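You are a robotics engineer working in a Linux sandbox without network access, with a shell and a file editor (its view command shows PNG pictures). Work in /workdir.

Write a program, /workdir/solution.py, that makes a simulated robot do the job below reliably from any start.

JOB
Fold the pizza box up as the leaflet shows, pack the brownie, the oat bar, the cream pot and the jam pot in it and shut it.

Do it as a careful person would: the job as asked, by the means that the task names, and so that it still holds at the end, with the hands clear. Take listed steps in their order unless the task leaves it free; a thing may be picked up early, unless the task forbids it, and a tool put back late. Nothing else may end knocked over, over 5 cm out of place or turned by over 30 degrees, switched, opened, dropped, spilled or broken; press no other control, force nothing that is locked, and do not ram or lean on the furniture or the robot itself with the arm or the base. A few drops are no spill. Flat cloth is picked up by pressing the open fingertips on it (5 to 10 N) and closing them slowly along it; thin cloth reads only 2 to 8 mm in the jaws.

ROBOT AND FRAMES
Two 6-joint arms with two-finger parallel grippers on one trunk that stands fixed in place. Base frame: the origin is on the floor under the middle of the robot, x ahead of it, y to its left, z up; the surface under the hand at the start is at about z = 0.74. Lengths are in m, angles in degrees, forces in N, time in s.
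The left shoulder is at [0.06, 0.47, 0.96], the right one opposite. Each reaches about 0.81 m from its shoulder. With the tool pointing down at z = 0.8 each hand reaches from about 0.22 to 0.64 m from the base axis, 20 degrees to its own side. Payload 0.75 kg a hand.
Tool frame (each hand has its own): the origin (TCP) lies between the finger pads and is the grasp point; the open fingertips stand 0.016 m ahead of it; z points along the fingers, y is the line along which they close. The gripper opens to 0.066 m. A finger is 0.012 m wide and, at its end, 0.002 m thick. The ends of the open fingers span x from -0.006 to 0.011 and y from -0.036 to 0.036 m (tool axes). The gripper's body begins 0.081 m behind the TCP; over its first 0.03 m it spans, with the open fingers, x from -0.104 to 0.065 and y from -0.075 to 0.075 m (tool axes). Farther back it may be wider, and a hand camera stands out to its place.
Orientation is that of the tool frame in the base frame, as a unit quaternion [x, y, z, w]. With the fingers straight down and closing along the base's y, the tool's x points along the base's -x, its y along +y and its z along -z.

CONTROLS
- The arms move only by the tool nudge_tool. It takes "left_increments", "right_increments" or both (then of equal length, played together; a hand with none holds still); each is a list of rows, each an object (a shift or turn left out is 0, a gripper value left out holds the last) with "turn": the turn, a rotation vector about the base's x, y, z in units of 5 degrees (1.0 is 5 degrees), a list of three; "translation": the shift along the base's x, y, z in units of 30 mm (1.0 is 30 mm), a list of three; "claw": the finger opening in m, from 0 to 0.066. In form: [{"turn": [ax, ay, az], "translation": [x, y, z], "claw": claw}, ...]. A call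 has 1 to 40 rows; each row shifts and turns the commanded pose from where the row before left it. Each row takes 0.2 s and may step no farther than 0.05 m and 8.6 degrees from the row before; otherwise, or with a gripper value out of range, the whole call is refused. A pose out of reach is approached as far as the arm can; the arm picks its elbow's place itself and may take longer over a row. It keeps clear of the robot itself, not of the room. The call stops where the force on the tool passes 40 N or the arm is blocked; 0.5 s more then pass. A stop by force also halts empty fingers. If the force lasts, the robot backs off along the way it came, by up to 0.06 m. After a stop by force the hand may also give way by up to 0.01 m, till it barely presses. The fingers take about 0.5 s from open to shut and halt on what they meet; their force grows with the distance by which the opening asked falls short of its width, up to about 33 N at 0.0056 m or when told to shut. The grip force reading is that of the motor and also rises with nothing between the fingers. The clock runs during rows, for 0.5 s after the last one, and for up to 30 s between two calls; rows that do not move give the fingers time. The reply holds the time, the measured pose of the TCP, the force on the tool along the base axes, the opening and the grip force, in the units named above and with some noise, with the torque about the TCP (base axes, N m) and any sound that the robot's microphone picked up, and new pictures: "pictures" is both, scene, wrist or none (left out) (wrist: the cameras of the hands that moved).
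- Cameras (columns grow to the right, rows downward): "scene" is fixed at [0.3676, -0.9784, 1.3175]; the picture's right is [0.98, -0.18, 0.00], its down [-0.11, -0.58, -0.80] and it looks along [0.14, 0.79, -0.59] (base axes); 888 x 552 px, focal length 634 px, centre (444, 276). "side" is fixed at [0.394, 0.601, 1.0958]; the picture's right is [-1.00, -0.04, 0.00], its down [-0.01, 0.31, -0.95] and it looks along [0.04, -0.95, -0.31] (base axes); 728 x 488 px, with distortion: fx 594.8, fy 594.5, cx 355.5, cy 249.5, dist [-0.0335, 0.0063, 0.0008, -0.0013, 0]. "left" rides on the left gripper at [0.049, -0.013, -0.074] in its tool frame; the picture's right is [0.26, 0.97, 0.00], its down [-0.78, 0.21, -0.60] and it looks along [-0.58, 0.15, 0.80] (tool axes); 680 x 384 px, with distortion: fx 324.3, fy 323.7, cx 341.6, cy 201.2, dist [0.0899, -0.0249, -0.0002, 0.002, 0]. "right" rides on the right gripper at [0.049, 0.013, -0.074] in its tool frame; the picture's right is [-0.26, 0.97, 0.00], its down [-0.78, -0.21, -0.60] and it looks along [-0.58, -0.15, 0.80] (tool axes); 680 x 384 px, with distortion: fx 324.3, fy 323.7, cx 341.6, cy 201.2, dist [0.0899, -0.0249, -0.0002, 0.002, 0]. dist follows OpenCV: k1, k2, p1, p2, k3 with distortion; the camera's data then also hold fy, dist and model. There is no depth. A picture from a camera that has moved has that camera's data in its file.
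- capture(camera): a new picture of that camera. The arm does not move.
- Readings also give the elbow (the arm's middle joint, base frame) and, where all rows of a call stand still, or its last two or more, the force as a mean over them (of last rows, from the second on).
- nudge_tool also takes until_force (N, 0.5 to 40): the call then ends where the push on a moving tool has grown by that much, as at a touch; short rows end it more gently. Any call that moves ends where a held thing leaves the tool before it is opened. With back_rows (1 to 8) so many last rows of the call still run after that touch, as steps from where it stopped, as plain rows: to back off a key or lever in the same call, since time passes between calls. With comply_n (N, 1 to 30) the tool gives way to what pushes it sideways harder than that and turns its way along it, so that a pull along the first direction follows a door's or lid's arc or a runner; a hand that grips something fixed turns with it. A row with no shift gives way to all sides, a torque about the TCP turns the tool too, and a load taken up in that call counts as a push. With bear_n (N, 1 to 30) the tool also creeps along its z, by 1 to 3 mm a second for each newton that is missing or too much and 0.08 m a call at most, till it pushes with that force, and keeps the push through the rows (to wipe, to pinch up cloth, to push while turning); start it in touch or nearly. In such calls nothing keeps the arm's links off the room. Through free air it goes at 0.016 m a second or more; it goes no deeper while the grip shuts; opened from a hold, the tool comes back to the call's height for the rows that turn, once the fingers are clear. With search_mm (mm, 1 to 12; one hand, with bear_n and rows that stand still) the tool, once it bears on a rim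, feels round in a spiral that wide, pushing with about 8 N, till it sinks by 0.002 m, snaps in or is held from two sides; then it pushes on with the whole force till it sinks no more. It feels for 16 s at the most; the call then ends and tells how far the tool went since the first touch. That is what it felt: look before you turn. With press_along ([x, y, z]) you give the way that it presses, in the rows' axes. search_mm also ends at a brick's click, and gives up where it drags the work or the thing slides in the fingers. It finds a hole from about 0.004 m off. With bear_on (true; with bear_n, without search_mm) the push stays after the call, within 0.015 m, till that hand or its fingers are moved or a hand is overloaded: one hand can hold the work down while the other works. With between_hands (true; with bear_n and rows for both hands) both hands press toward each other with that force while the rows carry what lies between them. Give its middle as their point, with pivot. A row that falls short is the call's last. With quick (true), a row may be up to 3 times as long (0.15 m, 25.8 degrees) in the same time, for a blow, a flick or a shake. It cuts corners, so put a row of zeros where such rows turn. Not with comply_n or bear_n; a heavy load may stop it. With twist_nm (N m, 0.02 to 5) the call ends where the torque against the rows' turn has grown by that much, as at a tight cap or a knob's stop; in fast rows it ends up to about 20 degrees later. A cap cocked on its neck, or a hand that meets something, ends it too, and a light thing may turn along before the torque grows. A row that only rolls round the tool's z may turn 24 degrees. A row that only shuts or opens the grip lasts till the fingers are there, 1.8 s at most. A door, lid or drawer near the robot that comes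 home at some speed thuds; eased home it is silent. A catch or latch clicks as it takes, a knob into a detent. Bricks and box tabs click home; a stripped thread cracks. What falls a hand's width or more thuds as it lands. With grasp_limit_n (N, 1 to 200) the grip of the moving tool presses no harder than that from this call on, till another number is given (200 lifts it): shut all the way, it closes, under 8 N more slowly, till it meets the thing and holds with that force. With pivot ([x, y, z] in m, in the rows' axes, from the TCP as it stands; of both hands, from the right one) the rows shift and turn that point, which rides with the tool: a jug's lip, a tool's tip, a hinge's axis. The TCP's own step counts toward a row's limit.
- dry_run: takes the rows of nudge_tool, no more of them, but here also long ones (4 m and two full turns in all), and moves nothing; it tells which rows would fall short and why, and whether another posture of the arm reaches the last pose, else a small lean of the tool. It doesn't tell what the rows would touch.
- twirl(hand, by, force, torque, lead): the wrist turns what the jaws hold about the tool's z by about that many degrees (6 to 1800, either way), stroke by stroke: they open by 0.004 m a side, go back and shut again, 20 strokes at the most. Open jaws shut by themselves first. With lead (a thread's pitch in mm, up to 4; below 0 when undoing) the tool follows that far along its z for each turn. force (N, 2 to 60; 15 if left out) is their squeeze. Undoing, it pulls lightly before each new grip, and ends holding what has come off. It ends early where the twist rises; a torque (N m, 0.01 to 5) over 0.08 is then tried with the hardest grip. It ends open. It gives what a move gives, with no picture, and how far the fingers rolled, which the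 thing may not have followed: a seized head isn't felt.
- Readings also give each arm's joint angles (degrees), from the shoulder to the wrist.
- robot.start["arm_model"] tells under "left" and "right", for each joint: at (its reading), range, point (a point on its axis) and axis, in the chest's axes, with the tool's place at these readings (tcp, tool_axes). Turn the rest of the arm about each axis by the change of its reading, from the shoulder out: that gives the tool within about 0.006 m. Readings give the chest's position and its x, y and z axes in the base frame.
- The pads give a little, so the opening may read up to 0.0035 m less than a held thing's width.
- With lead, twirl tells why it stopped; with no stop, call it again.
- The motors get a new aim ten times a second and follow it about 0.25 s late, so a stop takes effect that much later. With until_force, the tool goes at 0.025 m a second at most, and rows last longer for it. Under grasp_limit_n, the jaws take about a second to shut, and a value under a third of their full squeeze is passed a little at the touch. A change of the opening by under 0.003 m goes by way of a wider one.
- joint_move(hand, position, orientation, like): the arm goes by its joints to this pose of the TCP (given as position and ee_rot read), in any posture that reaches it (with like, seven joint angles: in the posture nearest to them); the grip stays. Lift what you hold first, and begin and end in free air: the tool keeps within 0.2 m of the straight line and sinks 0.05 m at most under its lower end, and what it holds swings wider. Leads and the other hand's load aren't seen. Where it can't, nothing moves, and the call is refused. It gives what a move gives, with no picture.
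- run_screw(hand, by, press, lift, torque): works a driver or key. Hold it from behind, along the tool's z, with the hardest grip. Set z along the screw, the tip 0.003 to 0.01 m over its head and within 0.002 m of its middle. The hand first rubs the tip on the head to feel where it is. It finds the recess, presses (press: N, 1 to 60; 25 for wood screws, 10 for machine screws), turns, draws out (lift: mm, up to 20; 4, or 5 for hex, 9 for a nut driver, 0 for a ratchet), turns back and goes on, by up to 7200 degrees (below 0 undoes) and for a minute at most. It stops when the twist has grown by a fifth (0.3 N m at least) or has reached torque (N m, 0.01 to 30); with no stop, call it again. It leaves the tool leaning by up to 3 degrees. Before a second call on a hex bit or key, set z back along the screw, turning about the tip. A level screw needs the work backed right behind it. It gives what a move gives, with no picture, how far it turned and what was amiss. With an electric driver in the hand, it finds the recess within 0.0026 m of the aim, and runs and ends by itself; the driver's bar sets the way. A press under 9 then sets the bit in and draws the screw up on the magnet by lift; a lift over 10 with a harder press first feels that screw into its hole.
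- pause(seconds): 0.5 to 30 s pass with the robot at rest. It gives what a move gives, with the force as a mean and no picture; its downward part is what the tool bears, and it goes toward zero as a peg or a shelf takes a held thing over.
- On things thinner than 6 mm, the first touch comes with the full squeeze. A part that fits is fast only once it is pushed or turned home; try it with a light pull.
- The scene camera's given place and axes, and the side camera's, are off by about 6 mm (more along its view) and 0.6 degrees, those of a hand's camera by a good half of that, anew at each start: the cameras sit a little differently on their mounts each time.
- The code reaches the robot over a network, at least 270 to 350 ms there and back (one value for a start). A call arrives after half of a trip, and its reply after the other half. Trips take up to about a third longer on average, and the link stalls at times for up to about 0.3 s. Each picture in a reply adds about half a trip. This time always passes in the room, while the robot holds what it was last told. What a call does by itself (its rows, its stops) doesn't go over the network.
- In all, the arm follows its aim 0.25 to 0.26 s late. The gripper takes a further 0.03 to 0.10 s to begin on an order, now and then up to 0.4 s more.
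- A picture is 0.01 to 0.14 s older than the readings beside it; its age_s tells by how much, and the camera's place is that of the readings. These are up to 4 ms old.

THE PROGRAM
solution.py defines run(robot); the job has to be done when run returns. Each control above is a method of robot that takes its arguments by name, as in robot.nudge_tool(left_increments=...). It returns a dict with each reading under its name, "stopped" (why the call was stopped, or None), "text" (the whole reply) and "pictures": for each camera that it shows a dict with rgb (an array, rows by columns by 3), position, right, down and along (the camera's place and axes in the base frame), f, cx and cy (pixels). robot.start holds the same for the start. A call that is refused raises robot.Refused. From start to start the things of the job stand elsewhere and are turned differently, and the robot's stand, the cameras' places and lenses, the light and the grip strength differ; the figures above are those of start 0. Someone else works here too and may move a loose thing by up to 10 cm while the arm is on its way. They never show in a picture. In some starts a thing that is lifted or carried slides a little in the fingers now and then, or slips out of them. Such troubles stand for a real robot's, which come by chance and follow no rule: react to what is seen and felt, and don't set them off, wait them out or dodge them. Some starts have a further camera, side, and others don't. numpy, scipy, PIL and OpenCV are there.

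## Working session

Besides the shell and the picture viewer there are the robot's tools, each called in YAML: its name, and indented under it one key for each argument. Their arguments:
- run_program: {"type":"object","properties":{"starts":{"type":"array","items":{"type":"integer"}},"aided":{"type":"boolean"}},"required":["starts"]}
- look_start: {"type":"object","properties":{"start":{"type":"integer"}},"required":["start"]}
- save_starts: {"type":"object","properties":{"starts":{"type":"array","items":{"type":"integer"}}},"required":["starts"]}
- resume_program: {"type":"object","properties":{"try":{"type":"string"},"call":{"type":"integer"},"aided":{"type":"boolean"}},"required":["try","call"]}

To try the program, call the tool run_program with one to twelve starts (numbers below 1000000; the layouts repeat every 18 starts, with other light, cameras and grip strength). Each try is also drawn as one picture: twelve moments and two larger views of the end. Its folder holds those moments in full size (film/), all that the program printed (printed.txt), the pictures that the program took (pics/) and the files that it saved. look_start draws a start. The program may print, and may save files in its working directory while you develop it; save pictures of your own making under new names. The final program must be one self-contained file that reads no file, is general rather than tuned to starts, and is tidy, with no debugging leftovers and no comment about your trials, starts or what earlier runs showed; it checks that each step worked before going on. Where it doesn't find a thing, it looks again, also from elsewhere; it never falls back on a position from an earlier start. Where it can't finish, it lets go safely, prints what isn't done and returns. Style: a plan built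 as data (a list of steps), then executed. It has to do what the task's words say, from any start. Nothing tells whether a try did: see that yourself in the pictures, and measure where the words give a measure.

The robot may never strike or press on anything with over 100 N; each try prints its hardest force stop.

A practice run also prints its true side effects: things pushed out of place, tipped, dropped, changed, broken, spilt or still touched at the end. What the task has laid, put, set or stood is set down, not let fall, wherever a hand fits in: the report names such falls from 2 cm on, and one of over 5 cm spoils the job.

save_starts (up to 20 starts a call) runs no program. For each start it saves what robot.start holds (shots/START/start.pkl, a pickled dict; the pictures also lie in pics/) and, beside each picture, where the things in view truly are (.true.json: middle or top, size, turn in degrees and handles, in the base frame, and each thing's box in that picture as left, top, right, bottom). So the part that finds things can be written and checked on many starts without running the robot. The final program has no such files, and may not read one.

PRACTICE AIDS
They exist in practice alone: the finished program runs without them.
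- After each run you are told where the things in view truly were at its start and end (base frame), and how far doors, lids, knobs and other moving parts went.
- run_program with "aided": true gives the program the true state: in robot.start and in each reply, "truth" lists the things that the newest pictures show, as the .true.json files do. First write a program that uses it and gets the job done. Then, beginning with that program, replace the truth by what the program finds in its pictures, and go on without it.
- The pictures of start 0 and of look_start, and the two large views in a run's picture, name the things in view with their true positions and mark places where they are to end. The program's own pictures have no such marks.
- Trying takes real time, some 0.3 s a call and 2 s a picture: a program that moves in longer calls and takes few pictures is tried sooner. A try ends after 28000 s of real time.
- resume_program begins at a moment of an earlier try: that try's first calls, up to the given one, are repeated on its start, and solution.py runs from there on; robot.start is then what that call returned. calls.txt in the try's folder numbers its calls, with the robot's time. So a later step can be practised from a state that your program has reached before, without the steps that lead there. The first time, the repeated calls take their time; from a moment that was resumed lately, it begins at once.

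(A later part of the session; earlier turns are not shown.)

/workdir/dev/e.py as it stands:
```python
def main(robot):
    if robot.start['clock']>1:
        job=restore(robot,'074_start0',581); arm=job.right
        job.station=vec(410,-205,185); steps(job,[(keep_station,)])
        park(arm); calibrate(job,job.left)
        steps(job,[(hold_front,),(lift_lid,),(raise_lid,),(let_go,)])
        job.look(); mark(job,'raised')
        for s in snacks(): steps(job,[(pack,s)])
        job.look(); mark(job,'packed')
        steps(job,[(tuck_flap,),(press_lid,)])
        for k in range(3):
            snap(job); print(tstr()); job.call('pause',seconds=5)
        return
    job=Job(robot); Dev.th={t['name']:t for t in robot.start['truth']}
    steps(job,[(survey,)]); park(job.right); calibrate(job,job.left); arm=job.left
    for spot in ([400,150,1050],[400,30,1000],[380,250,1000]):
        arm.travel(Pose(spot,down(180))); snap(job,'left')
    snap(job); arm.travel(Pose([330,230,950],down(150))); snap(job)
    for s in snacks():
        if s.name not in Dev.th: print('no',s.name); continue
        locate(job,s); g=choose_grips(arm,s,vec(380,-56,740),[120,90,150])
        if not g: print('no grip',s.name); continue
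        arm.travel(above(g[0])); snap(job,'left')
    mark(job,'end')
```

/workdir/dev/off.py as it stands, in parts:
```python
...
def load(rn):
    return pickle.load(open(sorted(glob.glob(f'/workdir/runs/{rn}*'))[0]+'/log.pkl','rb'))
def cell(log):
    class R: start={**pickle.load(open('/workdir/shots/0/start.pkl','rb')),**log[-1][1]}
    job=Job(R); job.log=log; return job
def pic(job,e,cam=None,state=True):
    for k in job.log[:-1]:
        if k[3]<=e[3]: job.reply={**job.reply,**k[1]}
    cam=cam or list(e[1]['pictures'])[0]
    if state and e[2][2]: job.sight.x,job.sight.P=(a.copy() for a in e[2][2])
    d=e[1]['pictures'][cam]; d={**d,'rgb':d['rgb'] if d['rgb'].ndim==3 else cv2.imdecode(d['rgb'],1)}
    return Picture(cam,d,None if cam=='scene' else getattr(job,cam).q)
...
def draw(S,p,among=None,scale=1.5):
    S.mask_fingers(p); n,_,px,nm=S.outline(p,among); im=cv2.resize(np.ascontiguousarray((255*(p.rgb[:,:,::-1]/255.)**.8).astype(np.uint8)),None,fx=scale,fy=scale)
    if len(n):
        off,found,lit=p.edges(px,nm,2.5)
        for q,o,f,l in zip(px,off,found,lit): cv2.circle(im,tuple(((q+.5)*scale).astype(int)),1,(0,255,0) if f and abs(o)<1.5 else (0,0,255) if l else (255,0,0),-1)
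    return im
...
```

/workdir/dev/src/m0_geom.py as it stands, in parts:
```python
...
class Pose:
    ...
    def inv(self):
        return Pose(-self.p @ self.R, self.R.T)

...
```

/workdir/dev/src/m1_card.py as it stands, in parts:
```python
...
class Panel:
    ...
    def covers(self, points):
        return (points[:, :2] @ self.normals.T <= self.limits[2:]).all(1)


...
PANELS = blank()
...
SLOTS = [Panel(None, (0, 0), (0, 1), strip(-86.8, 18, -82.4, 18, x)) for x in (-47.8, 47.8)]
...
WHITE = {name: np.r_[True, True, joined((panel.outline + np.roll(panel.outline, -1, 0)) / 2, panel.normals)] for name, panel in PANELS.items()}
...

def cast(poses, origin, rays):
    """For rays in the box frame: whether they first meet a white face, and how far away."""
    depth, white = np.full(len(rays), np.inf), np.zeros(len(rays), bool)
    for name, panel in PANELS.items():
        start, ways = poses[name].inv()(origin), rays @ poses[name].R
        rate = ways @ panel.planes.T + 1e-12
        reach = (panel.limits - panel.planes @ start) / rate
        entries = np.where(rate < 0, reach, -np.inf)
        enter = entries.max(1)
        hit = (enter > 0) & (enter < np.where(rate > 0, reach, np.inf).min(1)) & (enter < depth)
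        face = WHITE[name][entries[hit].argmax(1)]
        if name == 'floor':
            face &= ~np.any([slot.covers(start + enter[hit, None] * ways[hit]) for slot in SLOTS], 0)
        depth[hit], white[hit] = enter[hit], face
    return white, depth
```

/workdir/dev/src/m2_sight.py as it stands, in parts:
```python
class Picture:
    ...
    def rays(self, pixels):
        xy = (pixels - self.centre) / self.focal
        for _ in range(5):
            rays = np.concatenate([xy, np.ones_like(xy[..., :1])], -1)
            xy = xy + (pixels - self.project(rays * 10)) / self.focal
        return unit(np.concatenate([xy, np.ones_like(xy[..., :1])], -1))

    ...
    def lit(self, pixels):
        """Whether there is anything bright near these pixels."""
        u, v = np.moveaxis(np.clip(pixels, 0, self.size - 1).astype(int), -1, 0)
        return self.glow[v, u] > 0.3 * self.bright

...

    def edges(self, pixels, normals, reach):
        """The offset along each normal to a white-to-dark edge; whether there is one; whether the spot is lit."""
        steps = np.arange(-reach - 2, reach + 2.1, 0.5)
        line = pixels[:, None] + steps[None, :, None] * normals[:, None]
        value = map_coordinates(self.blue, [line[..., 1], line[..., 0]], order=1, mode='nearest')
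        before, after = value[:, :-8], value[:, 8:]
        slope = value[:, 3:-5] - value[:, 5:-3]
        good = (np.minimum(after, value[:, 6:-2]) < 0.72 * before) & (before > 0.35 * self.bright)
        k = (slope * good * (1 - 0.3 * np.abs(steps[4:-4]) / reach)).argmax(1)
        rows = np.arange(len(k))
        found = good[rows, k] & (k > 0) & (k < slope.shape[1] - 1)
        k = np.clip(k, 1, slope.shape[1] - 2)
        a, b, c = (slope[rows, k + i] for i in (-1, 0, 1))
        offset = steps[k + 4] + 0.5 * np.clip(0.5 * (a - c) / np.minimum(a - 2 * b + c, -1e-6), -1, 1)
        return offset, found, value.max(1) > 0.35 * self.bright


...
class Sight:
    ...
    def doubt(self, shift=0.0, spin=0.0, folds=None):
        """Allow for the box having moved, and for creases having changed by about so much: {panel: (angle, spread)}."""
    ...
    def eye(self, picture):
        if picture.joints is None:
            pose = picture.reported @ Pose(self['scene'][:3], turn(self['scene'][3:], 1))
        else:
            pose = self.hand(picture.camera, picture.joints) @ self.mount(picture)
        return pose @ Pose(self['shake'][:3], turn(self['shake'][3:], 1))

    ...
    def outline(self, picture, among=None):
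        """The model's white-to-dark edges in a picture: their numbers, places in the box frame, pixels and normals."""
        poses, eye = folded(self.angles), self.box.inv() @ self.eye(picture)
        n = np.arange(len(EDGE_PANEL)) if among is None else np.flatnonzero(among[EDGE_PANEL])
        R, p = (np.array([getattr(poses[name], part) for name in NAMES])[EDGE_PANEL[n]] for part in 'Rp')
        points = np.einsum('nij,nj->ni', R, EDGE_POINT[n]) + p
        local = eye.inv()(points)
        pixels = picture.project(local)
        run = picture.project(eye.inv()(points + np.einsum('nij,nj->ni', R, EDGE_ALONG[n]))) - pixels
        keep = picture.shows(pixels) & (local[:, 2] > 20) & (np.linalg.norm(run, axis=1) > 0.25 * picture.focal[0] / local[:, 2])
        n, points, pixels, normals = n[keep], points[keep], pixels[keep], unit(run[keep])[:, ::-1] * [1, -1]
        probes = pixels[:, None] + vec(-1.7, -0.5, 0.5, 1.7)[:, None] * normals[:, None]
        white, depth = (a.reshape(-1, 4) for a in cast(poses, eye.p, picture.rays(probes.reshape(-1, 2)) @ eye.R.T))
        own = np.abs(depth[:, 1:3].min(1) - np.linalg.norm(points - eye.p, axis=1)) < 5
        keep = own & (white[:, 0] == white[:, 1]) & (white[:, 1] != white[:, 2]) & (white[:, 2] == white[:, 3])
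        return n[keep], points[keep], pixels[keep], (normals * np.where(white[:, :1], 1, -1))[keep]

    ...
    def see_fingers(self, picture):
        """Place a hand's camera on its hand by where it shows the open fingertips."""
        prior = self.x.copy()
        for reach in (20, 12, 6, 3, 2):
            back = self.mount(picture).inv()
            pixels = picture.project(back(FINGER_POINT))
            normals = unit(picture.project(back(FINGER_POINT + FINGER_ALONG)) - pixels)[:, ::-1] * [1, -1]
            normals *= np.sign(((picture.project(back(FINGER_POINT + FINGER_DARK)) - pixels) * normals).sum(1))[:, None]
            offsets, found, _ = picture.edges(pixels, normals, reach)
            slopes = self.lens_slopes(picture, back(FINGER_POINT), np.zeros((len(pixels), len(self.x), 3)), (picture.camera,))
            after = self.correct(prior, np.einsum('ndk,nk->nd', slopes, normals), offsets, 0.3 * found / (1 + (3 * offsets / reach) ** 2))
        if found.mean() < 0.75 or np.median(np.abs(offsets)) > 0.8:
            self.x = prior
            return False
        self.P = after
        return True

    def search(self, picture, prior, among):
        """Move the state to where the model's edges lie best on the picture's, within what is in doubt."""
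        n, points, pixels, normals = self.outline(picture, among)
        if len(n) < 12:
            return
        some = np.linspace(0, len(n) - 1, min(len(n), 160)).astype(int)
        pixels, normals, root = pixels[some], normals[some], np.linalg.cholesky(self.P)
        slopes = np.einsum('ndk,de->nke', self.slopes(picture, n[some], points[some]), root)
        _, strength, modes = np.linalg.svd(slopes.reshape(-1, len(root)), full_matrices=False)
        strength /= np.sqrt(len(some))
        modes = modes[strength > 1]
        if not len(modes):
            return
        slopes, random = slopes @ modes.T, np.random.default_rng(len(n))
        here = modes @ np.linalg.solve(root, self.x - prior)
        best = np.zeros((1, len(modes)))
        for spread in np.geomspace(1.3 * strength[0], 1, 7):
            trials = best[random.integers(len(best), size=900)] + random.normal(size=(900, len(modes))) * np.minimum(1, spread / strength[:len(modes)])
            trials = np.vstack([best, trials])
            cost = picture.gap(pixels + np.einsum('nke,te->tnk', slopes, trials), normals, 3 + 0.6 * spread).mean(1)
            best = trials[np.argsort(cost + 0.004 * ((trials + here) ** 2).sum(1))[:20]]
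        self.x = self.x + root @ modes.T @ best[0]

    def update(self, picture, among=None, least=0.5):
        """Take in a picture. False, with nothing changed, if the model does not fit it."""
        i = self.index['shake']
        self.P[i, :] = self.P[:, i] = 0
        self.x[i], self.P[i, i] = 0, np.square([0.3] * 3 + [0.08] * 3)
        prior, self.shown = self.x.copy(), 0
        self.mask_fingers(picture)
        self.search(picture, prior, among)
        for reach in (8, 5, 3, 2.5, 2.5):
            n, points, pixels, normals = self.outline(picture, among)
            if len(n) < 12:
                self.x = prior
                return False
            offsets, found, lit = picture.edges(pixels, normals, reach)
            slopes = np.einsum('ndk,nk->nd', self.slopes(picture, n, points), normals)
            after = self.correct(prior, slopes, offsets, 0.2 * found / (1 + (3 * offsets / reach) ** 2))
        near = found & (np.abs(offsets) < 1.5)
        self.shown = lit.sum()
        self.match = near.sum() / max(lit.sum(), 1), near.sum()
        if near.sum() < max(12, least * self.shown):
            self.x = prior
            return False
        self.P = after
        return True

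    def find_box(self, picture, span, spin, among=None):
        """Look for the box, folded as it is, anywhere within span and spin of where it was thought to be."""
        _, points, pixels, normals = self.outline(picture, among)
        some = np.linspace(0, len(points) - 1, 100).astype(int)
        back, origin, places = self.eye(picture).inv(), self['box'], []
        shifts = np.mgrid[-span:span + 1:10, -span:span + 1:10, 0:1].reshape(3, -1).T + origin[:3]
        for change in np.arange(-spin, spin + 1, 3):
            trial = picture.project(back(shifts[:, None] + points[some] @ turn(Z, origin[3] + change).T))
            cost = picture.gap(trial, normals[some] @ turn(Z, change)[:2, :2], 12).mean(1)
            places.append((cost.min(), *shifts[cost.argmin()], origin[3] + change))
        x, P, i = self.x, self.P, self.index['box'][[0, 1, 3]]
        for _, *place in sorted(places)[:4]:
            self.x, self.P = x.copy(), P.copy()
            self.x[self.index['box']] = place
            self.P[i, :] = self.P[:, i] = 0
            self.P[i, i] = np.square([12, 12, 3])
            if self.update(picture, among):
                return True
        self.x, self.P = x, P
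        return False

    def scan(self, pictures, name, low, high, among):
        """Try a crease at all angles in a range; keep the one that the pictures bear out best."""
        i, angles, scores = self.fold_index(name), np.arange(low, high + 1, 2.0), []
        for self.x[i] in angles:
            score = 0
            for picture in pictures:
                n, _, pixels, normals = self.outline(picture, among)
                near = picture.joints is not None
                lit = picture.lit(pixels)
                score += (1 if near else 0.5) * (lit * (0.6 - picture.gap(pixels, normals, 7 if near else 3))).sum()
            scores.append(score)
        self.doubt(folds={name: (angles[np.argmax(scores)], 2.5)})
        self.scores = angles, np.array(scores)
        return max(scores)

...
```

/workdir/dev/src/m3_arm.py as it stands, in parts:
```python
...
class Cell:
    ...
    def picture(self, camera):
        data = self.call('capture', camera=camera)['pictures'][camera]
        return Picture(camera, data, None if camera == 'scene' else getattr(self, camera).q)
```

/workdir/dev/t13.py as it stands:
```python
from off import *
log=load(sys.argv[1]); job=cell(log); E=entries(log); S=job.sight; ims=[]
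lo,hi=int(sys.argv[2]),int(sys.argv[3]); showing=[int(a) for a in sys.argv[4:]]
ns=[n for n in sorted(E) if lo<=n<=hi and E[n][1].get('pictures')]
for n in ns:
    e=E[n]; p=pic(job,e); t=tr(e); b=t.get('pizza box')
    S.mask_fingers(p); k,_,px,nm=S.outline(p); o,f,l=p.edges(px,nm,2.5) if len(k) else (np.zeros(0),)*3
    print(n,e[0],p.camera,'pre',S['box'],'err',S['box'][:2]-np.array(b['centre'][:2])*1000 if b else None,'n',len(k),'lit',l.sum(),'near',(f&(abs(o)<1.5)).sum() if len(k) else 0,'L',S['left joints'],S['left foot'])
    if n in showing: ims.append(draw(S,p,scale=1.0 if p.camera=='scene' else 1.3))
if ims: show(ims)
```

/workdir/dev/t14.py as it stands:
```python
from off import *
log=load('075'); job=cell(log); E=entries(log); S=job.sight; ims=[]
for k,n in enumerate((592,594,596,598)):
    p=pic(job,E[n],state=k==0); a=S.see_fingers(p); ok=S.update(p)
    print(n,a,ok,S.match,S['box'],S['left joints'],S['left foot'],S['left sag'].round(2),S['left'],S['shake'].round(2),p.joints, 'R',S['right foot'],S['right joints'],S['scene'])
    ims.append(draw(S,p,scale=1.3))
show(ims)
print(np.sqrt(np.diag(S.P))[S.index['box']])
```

View /workdir/dev/a.png

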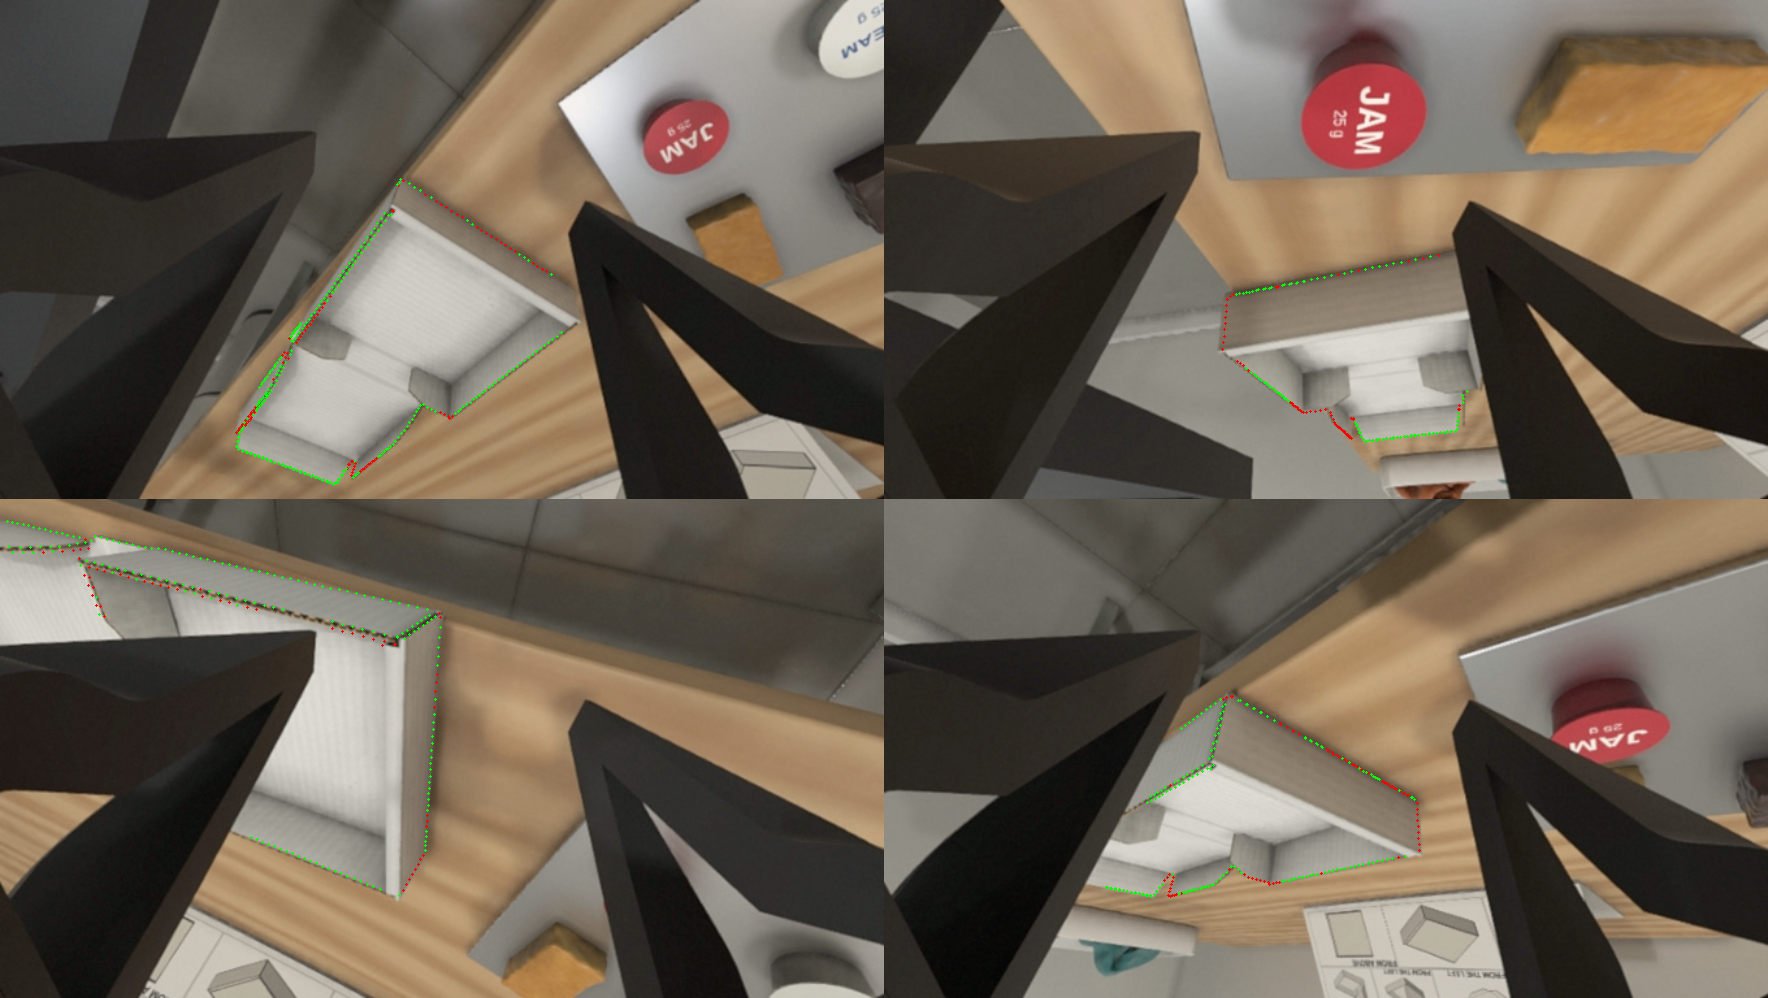

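```bash
cd /workdir/dev; python - <<'E'
p='src/m1_card.py'; s=open(p).read()
a=s.index('def cast')
s=s[:a]+'''def cast(poses, origin, rays):
    """For rays in the box frame: how bright a face they first meet (1 white, less in shade, 0 none), and how far away."""
    depth, white = np.full(len(rays), np.inf), np.zeros(len(rays))
    for name, panel in PANELS.items():
        start, ways = poses[name].inv()(origin), rays @ poses[name].R
        rate = ways @ panel.planes.T + 1e-12
        reach = (panel.limits - panel.planes @ start) / rate
        entries = np.where(rate < 0, reach, -np.inf)
        enter = entries.max(1)
        hit = (enter > 0) & (enter < np.where(rate > 0, reach, np.inf).min(1)) & (enter < depth)
        face = (WHITE[name] * np.where(panel.planes @ poses[name].R[2] > 0.5, 1, 0.3))[entries[hit].argmax(1)]
        if name == 'floor':
            face *= ~np.any([slot.covers(start + enter[hit, None] * ways[hit]) for slot in SLOTS], 0)
        depth[hit], white[hit] = enter[hit], face
    return white, depth
'''
s=s.replace("face = (WHITE[name] * np.where(panel.planes @ poses[name].R[2] > 0.5, 1, 0.3))[entries[hit].argmax(1)]",
"""faces = WHITE[name] * np.where(panel.planes @ poses[name].R[2] > 0.5, 1, 0.3)
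        face = np.r_[1, faces[1:]][entries[hit].argmax(1)]""")
open(p,'w').write(s)
p='src/m2_sight.py'; s=open(p).read()
s=s.replace("""their numbers, places in the box frame, pixels and normals.""","""their numbers, places in the box frame, pixels, normals and brightness.""")
s=s.replace("""        white, depth = (a.reshape(-1, 4) for a in cast(poses, eye.p, picture.rays(probes.reshape(-1, 2)) @ eye.R.T))
""","""        bright, depth = (a.reshape(-1, 4) for a in cast(poses, eye.p, picture.rays(probes.reshape(-1, 2)) @ eye.R.T))
        white = bright > 0
""")
s=s.replace("(normals * np.where(white[:, :1], 1, -1))[keep]","(normals * np.where(white[:, :1], 1, -1))[keep], bright[keep].max(1)")
s=s.replace("n, points, pixels, normals = self.outline(picture, among)\n        if len(n) < 12:\n            return\n","n, points, pixels, normals, _ = self.outline(picture, among)\n        if len(n) < 12:\n            return\n")
s=s.replace("            n, points, pixels, normals = self.outline(picture, among)","            n, points, pixels, normals, bright = self.outline(picture, among)")
s=s.replace("_, points, pixels, normals = self.outline","_, points, pixels, normals, _ = self.outline").replace("n, _, pixels, normals = self.outline","n, _, pixels, normals, _ = self.outline")
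s=s.replace("""        self.shown = lit.sum()
        self.match = near.sum() / max(lit.sum(), 1), near.sum()
        if near.sum() < max(12, least * self.shown):""","""        self.shown = bright @ lit
        self.match = bright @ near / max(self.shown, 1), near.sum()
        if bright @ near < max(12, least * self.shown):""")
s=s.replace("def edges(self, pixels, normals, reach):","def edges(self, pixels, normals, reach, level=None):")
s=s.replace("value = map_coordinates(self.blue,","value = map_coordinates(self.blue if level is None else level,")
s=s.replace("""        prior = self.x.copy()
        for reach in (20, 12, 6, 3, 2):""","""        prior, level = self.x.copy(), cv2.GaussianBlur(np.float32(picture.rgb.max(2)), (0, 0), 0.7)
        for reach in (20, 12, 6, 3, 2):""")
s=s.replace("offsets, found, _ = picture.edges(pixels, normals, reach)","offsets, found, _ = picture.edges(pixels, normals, reach, level)")
open(p,'w').write(s)
for p in ('off.py','t13.py'):
    s=open(p).read().replace('n,_,px,nm=S.outline','n,_,px,nm,_=S.outline').replace('k,_,px,nm=S.outline','k,_,px,nm,_=S.outline'); open(p,'w').write(s)
E
cat > t15.py <<'E'
from off import *
import sys
for r,ns in (('075',(588,607,616,625,628,633)),('074',(527,542,580,612,621,626)),('068',(417,428,466)),('064',None)):
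    log=load(r); job=cell(log); E=entries(log); S=job.sight
    sc=[n for n in sorted(E) if n>0 and 'scene' in E[n][1].get('pictures',{})]
    for n in (ns or sc[::3]):
        n=min(sc,key=lambda k:abs(k-n)); later=[k for k in sorted(E) if k>n+1 and E[k][2] and E[k][2][2]]
        p=pic(job,E[n]); 
        if later and r!='075' or n<633: S.x,S.P=(a.copy() for a in E[later[0]][2][2])
        x,P=S.x.copy(),S.P.copy(); out=[]
        for d in ((0,0),(40,0),(-40,0),(0,40),(0,-40),(60,60),(0,90)):
            S.x,S.P=x.copy(),P.copy(); S.x[:2]+=d; S.doubt(6,1.5); S.update(p,least=0.0); out.append(f'{S.match[0]:.2f}' + ('*' if np.linalg.norm(S.x[:2]-x[:2])<5 else ''))
        print(r,n,E[n][0],*out,S.shown.round())
E
python t15.py; python t14.py | cut -c1-100
```

```text
075 588 keep_ 0.70* 0.69* 0.68* 0.38 0.69* 0.08 0.20 246.0
075 607 lift_ 0.69* 0.71* 0.69* 0.37 0.71* 0.10 0.22 226.0
075 616 lift_ 0.72* 0.72* 0.73* 0.28 0.73* 0.13 0.19 195.0
075 625 raise 0.42* 0.42 0.23 0.20 0.36 0.05 0.19 60.0
075 628 raise 0.51* 0.25 0.20 0.25 0.41 0.18 0.26 150.0
075 633 let_g 0.51* 0.30 0.22 0.21 0.46 0.18 0.20 154.0
074 528 fold LF 0.84* 0.85* 0.85* 0.34 0.84* 0.04 0.24 304.0
074 542 fold LF 0.81* 0.81* 0.81* 0.81* 0.82* 0.02 0.22 309.0
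074 580 keep_ 0.73* 0.21 0.74* 0.43 0.72* 0.05 0.22 243.0
074 612 lift_ 0.69* 0.23 0.09 0.33 0.66* 0.21 0.21 121.0
074 621 raise 0.62* 0.29 0.31 0.34 0.42 0.09 0.18 57.0
074 626 let_g 0.44* 0.07 0.19 0.35 0.79 0.15 0.15 130.0
068 417 roll_ 0.80* 0.20 0.79* 0.81* 0.34 0.09 0.22 276.0
068 428 keep_ 0.87* 0.86* 0.86* 0.87* 0.36 0.02 0.26 276.0
068 466 fold RW 0.81* 0.81* 0.80* 0.80* 0.79* 0.02 0.28 231.0
064 278 fold WT 0.92* 0.93* 0.92* 0.92* 0.92* 0.08 0.21 297.0
064 313 fold FW 0.91 0.18 0.91 0.37 0.91 0.02 0.14 301.0
064 339 fold FW 0.77* 0.77* 0.76* 0.77* 0.76* 0.04 0.20 303.0
064 370 strai RS 0.76* 0.75* 0.76* 0.34 0.38 0.15 0.24 313.0
064 387 strai LS 0.70* 0.71* 0.70* 0.31 0.35 0.13 0.24 314.0
592 False True (np.float64(0.7766195085629188), np.int64(259)) [ 409.7 -209.   740.2  184.3] [-0.4 -
594 True True (np.float64(0.6674968866749689), np.int64(131)) [ 413.  -211.7  739.8  183.9] [-1.  -0
596 False True (np.float64(0.7090069284064666), np.int64(188)) [ 413.9 -211.9  740.4  183.8] [-0.9 -
598 False True (np.float64(0.7376749847839317), np.int64(173)) [ 414.3 -211.7  740.8  183.8] [-1.1 -
[2.8 3.  1.7 0.3]
```

```bash
cd /workdir/dev; wc -l src/*.py e.py; cat src/m0_geom.py src/m1_card.py
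```

```text
   79 src/dev.py
  107 src/m0_geom.py
  109 src/m1_card.py
  325 src/m2_sight.py
  156 src/m3_arm.py
   67 src/m4_job.py
  315 src/m5_fold.py
  134 src/m6_lid.py
   74 src/m7_pack.py
   24 e.py
 1390 total
"""Fold a pizza box blank, pack four snacks in it and shut it.

Lengths are in mm and angles in degrees. The box frame lies on the table under the middle of
the box's floor: x toward its right side, y toward its lid, z up.
"""
import cv2
import numpy as np
from scipy.ndimage import map_coordinates
from scipy.spatial.transform import Rotation

X, Y, Z = np.eye(3)
TIP = np.array([3.2, 0, 16])
OPEN = 66.0


class Trouble(Exception):
    """A step could not be finished."""


def vec(*values):
    return np.array(values, float)


def unit(v):
    return v / np.linalg.norm(v, axis=-1, keepdims=True)


def turn(axis, angle):
    return cv2.Rodrigues(np.radians(angle) * np.asarray(axis, float))[0]


def rotvec(R):
    return Rotation.from_matrix(R).as_rotvec(degrees=True)


def wrap(angle):
    return (angle + 180) % 360 - 180


class Pose:
    """A rigid placement; pose @ pose chains two, pose(points) carries points."""

    def __init__(self, p=(0, 0, 0), R=np.eye(3)):
        self.p, self.R = np.array(p, float), R

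    def __matmul__(self, other):
        return Pose(self(other.p), self.R @ other.R)

    def __call__(self, points):
        return np.asarray(points, float) @ self.R.T + self.p

    def __add__(self, shift):
        return Pose(self.p + shift, self.R)

    def inv(self):
        return Pose(-self.p @ self.R, self.R.T)

    def toward(self, other, share):
        return Pose(self.p + share * (other.p - self.p), turn(rotvec(other.R @ self.R.T), share) @ self.R)


def swing(point, axis, angle):
    """The turn about a line."""
    R = turn(axis, angle)
    return Pose(point - R @ point, R)


class Chain:
    """An arm's six joints, from the shoulder to the middle between the fingertips."""
    JOINTS = [0, 1, 3, 4, 5, 6]

    def __init__(self, model, chest):
        self.zero = np.array(model['at'])[self.JOINTS]
        self.range = np.array(model['range'])[self.JOINTS]
        self.points = chest(1000 * np.array(model['point'])[self.JOINTS])
        self.axes = unit(np.array(model['axis'])[self.JOINTS]) @ chest.R.T
        tool = Pose(1000 * np.array(model['tcp']), Rotation.from_matrix(np.array(model['tool_axes']).T).as_matrix())
        self.tool = chest @ tool @ Pose(TIP)

    def forward(self, q):
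        """The fingertips' pose and each joint's axis and point."""
        R, p, axes, points = np.eye(3), np.zeros(3), np.empty((6, 3)), np.empty((6, 3))
        for i in range(6):
            axes[i], points[i] = R @ self.axes[i], R @ self.points[i] + p
            R = R @ turn(self.axes[i], q[i] - self.zero[i])
            p = points[i] - R @ self.points[i]
        return Pose(p, R) @ self.tool, axes, points

    def inverse(self, pose, q):
        """The joint angles near q for a pose, and how far they miss it."""
        for _ in range(40):
            now, axes, points = self.forward(q)
            miss = np.r_[pose.p - now.p, 200 * np.radians(rotvec(pose.R @ now.R.T))]
            if np.linalg.norm(miss) < 0.02:
                break
            J = np.vstack([np.cross(axes, now.p - points).T, 200 * axes.T])
            step = np.degrees(J.T @ np.linalg.solve(J @ J.T + 10 * np.eye(6), miss))
            q = np.clip(q + step * min(1, 20 / np.abs(step).max()), *self.range.T)
        return q, np.linalg.norm(miss)

    def weight(self, q):
        """Roughly the torque that the arm's own weight puts on each joint, in N m."""
        pose, axes, points = self.forward(q)
        masses = [(0.9, pose(vec(15, 0, -136)), 6), (0.7, (points[2] + points[4]) / 2, 3), (1.2, (points[1] + points[2]) / 2, 2)]
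        return sum(-0.00981 * kg * np.cross(axes, at - points)[:, 2] * (np.arange(6) < n) for kg, at, n in masses)


CARD = 3.0


class Panel:
    """A convex piece of the blank, as it lies flat, with the crease that joins it to its parent."""

    def __init__(self, parent, crease, out, outline):
        self.parent, self.out = parent, vec(*out, 0)
        self.crease, self.axis = vec(*crease, CARD / 2), np.cross(self.out, Z)
        self.outline = np.array(outline, float)
        along = np.roll(self.outline, -1, 0) - self.outline
        normals = unit(along[:, ::-1] * [1, -1])
        self.normals = normals * np.sign((self.outline[0] - self.outline.mean(0)) @ normals[0])
        self.planes = np.vstack([Z, -Z, np.c_[self.normals, np.zeros(len(normals))]])
        self.limits = np.r_[CARD, 0, (self.normals * self.outline).sum(1)]

    def covers(self, points):
        return (points[:, :2] @ self.normals.T <= self.limits[2:]).all(1)


def strip(y0, half0, y1, half1, x=0):
    return [(x - half0, y0), (x + half0, y0), (x + half1, y1), (x - half1, y1)]


def blank():
    panels = {
        'floor': Panel(None, (0, 0), (0, 1), strip(-91.5, 86.5, 91.5, 86.5)),
        'front wall': Panel('floor', (0, -91.5), (0, -1), strip(-91.5, 88, -134.6, 88)),
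        'wall top': Panel('front wall', (0, -134.6), (0, -1), strip(-134.6, 83.5, -141.6, 83.5)),
        'inner wall': Panel('wall top', (0, -141.6), (0, -1), strip(-141.6, 83.5, -182.3, 81.2)),
        'back wall': Panel('floor', (0, 91.5), (0, 1), strip(91.5, 87, 135.2, 87)),
        'lid': Panel('back wall', (0, 135.2), (0, 1), strip(135.2, 82.7, 308, 82.7)),
        'lid flap': Panel('lid', (0, 308.6), (0, 1), strip(308, 77.3, 342, 66))}
    for side, s in (('right', 1), ('left', -1)):
        for name, parent, crease, out, outline in [
                ('side', 'floor', (86.5, 0), (1, 0), [(86.5, -88), (129.8, -88), (129.8, 88), (86.5, 88)]),
                ('front ear', side + ' side', (0, -88), (0, -1), [(90, -88), (90, -143.8), (118, -143.8), (128, -123), (128, -88)]),
                ('back ear', side + ' side', (0, 88), (0, 1), [(90, 88), (90, 138.2), (118, 138.2), (128, 118), (128, 88)]),
                ('lid wing', 'lid', (81.5, 0), (1, 0), [(82.7, 139.5), (94.5, 144.4), (106.8, 159), (117.3, 178.6), (117.3, 287), (82.7, 301.2)]),
                ('tab', 'inner wall', (0, -182), (0, -1), strip(-182.3, 16.5, -185.2, 15, 48))]:
            panels[f'{side} {name}'] = Panel(parent, np.multiply(crease, [s, 1]), np.multiply(out, [s, 1]), np.multiply(outline, [s, 1]))
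    return panels


PANELS = blank()
NAMES = list(PANELS)
SLOTS = [Panel(None, (0, 0), (0, 1), strip(-86.8, 18, -82.4, 18, x)) for x in (-47.8, 47.8)]


def folded(angles):
    """Each panel's pose in the box frame."""
    poses = {'floor': Pose()}
    for name, panel in list(PANELS.items())[1:]:
        poses[name] = poses[panel.parent] @ swing(panel.crease, panel.axis, angles[name])
    return poses


def hangs_on(name, ancestor):
    return name is not None and (name == ancestor or hangs_on(PANELS[name].parent, ancestor))


def rim_points(panel, spacing):
    points, normals = [], []
    for a, b, normal in zip(panel.outline, np.roll(panel.outline, -1, 0), panel.normals):
        length = np.linalg.norm(b - a)
        if length > 8:
            for share in np.linspace(2.5 / length, 1 - 2.5 / length, max(2, round(length / spacing))):
                points.append([*(a + share * (b - a)), CARD])
                normals.append([*normal, 0])
    return np.reshape(points, (-1, 3)), np.reshape(normals, (-1, 3))


def joined(points, normals):
    """Whether the blank goes on beyond these points of a panel's rim."""
    return np.any([panel.covers(points + 0.5 * normals) for panel in PANELS.values()], 0)


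def card_edges():
    """Points on the cut edges of both faces and on the creases' outside, in the flat blank: panel, place and direction."""
    parts = []
    for name, panel in [*PANELS.items(), *(('floor', slot) for slot in SLOTS)]:
        points, normals = rim_points(panel, 5)
        slot = panel in SLOTS
        for face, keep in ((points, slot | ~joined(points, normals)), (points - CARD * Z, np.full(len(points), not slot))):
            parts.append((np.full(keep.sum(), NAMES.index(name)), face[keep], np.cross(Z, normals[keep])))
    return [np.concatenate(column) for column in zip(*parts)]


EDGE_PANEL, EDGE_POINT, EDGE_ALONG = card_edges()
WHITE = {name: np.r_[True, True, joined((panel.outline + np.roll(panel.outline, -1, 0)) / 2, panel.normals)] for name, panel in PANELS.items()}
OWNERS = np.array([[hangs_on(name, ancestor) for ancestor in NAMES] for name in NAMES])


def cast(poses, origin, rays):
    """For rays in the box frame: how bright a face they first meet (1 white, less in shade, 0 none), and how far away."""
    depth, white = np.full(len(rays), np.inf), np.zeros(len(rays))
    for name, panel in PANELS.items():
        start, ways = poses[name].inv()(origin), rays @ poses[name].R
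        rate = ways @ panel.planes.T + 1e-12
        reach = (panel.limits - panel.planes @ start) / rate
        entries = np.where(rate < 0, reach, -np.inf)
        enter = entries.max(1)
        hit = (enter > 0) & (enter < np.where(rate > 0, reach, np.inf).min(1)) & (enter < depth)
        faces = WHITE[name] * np.where(panel.planes @ poses[name].R[2] > 0.5, 1, 0.3)
        face = np.r_[1, faces[1:]][entries[hit].argmax(1)]
        if name == 'floor':
            face *= ~np.any([slot.covers(start + enter[hit, None] * ways[hit]) for slot in SLOTS], 0)
        depth[hit], white[hit] = enter[hit], face
    return white, depth
```

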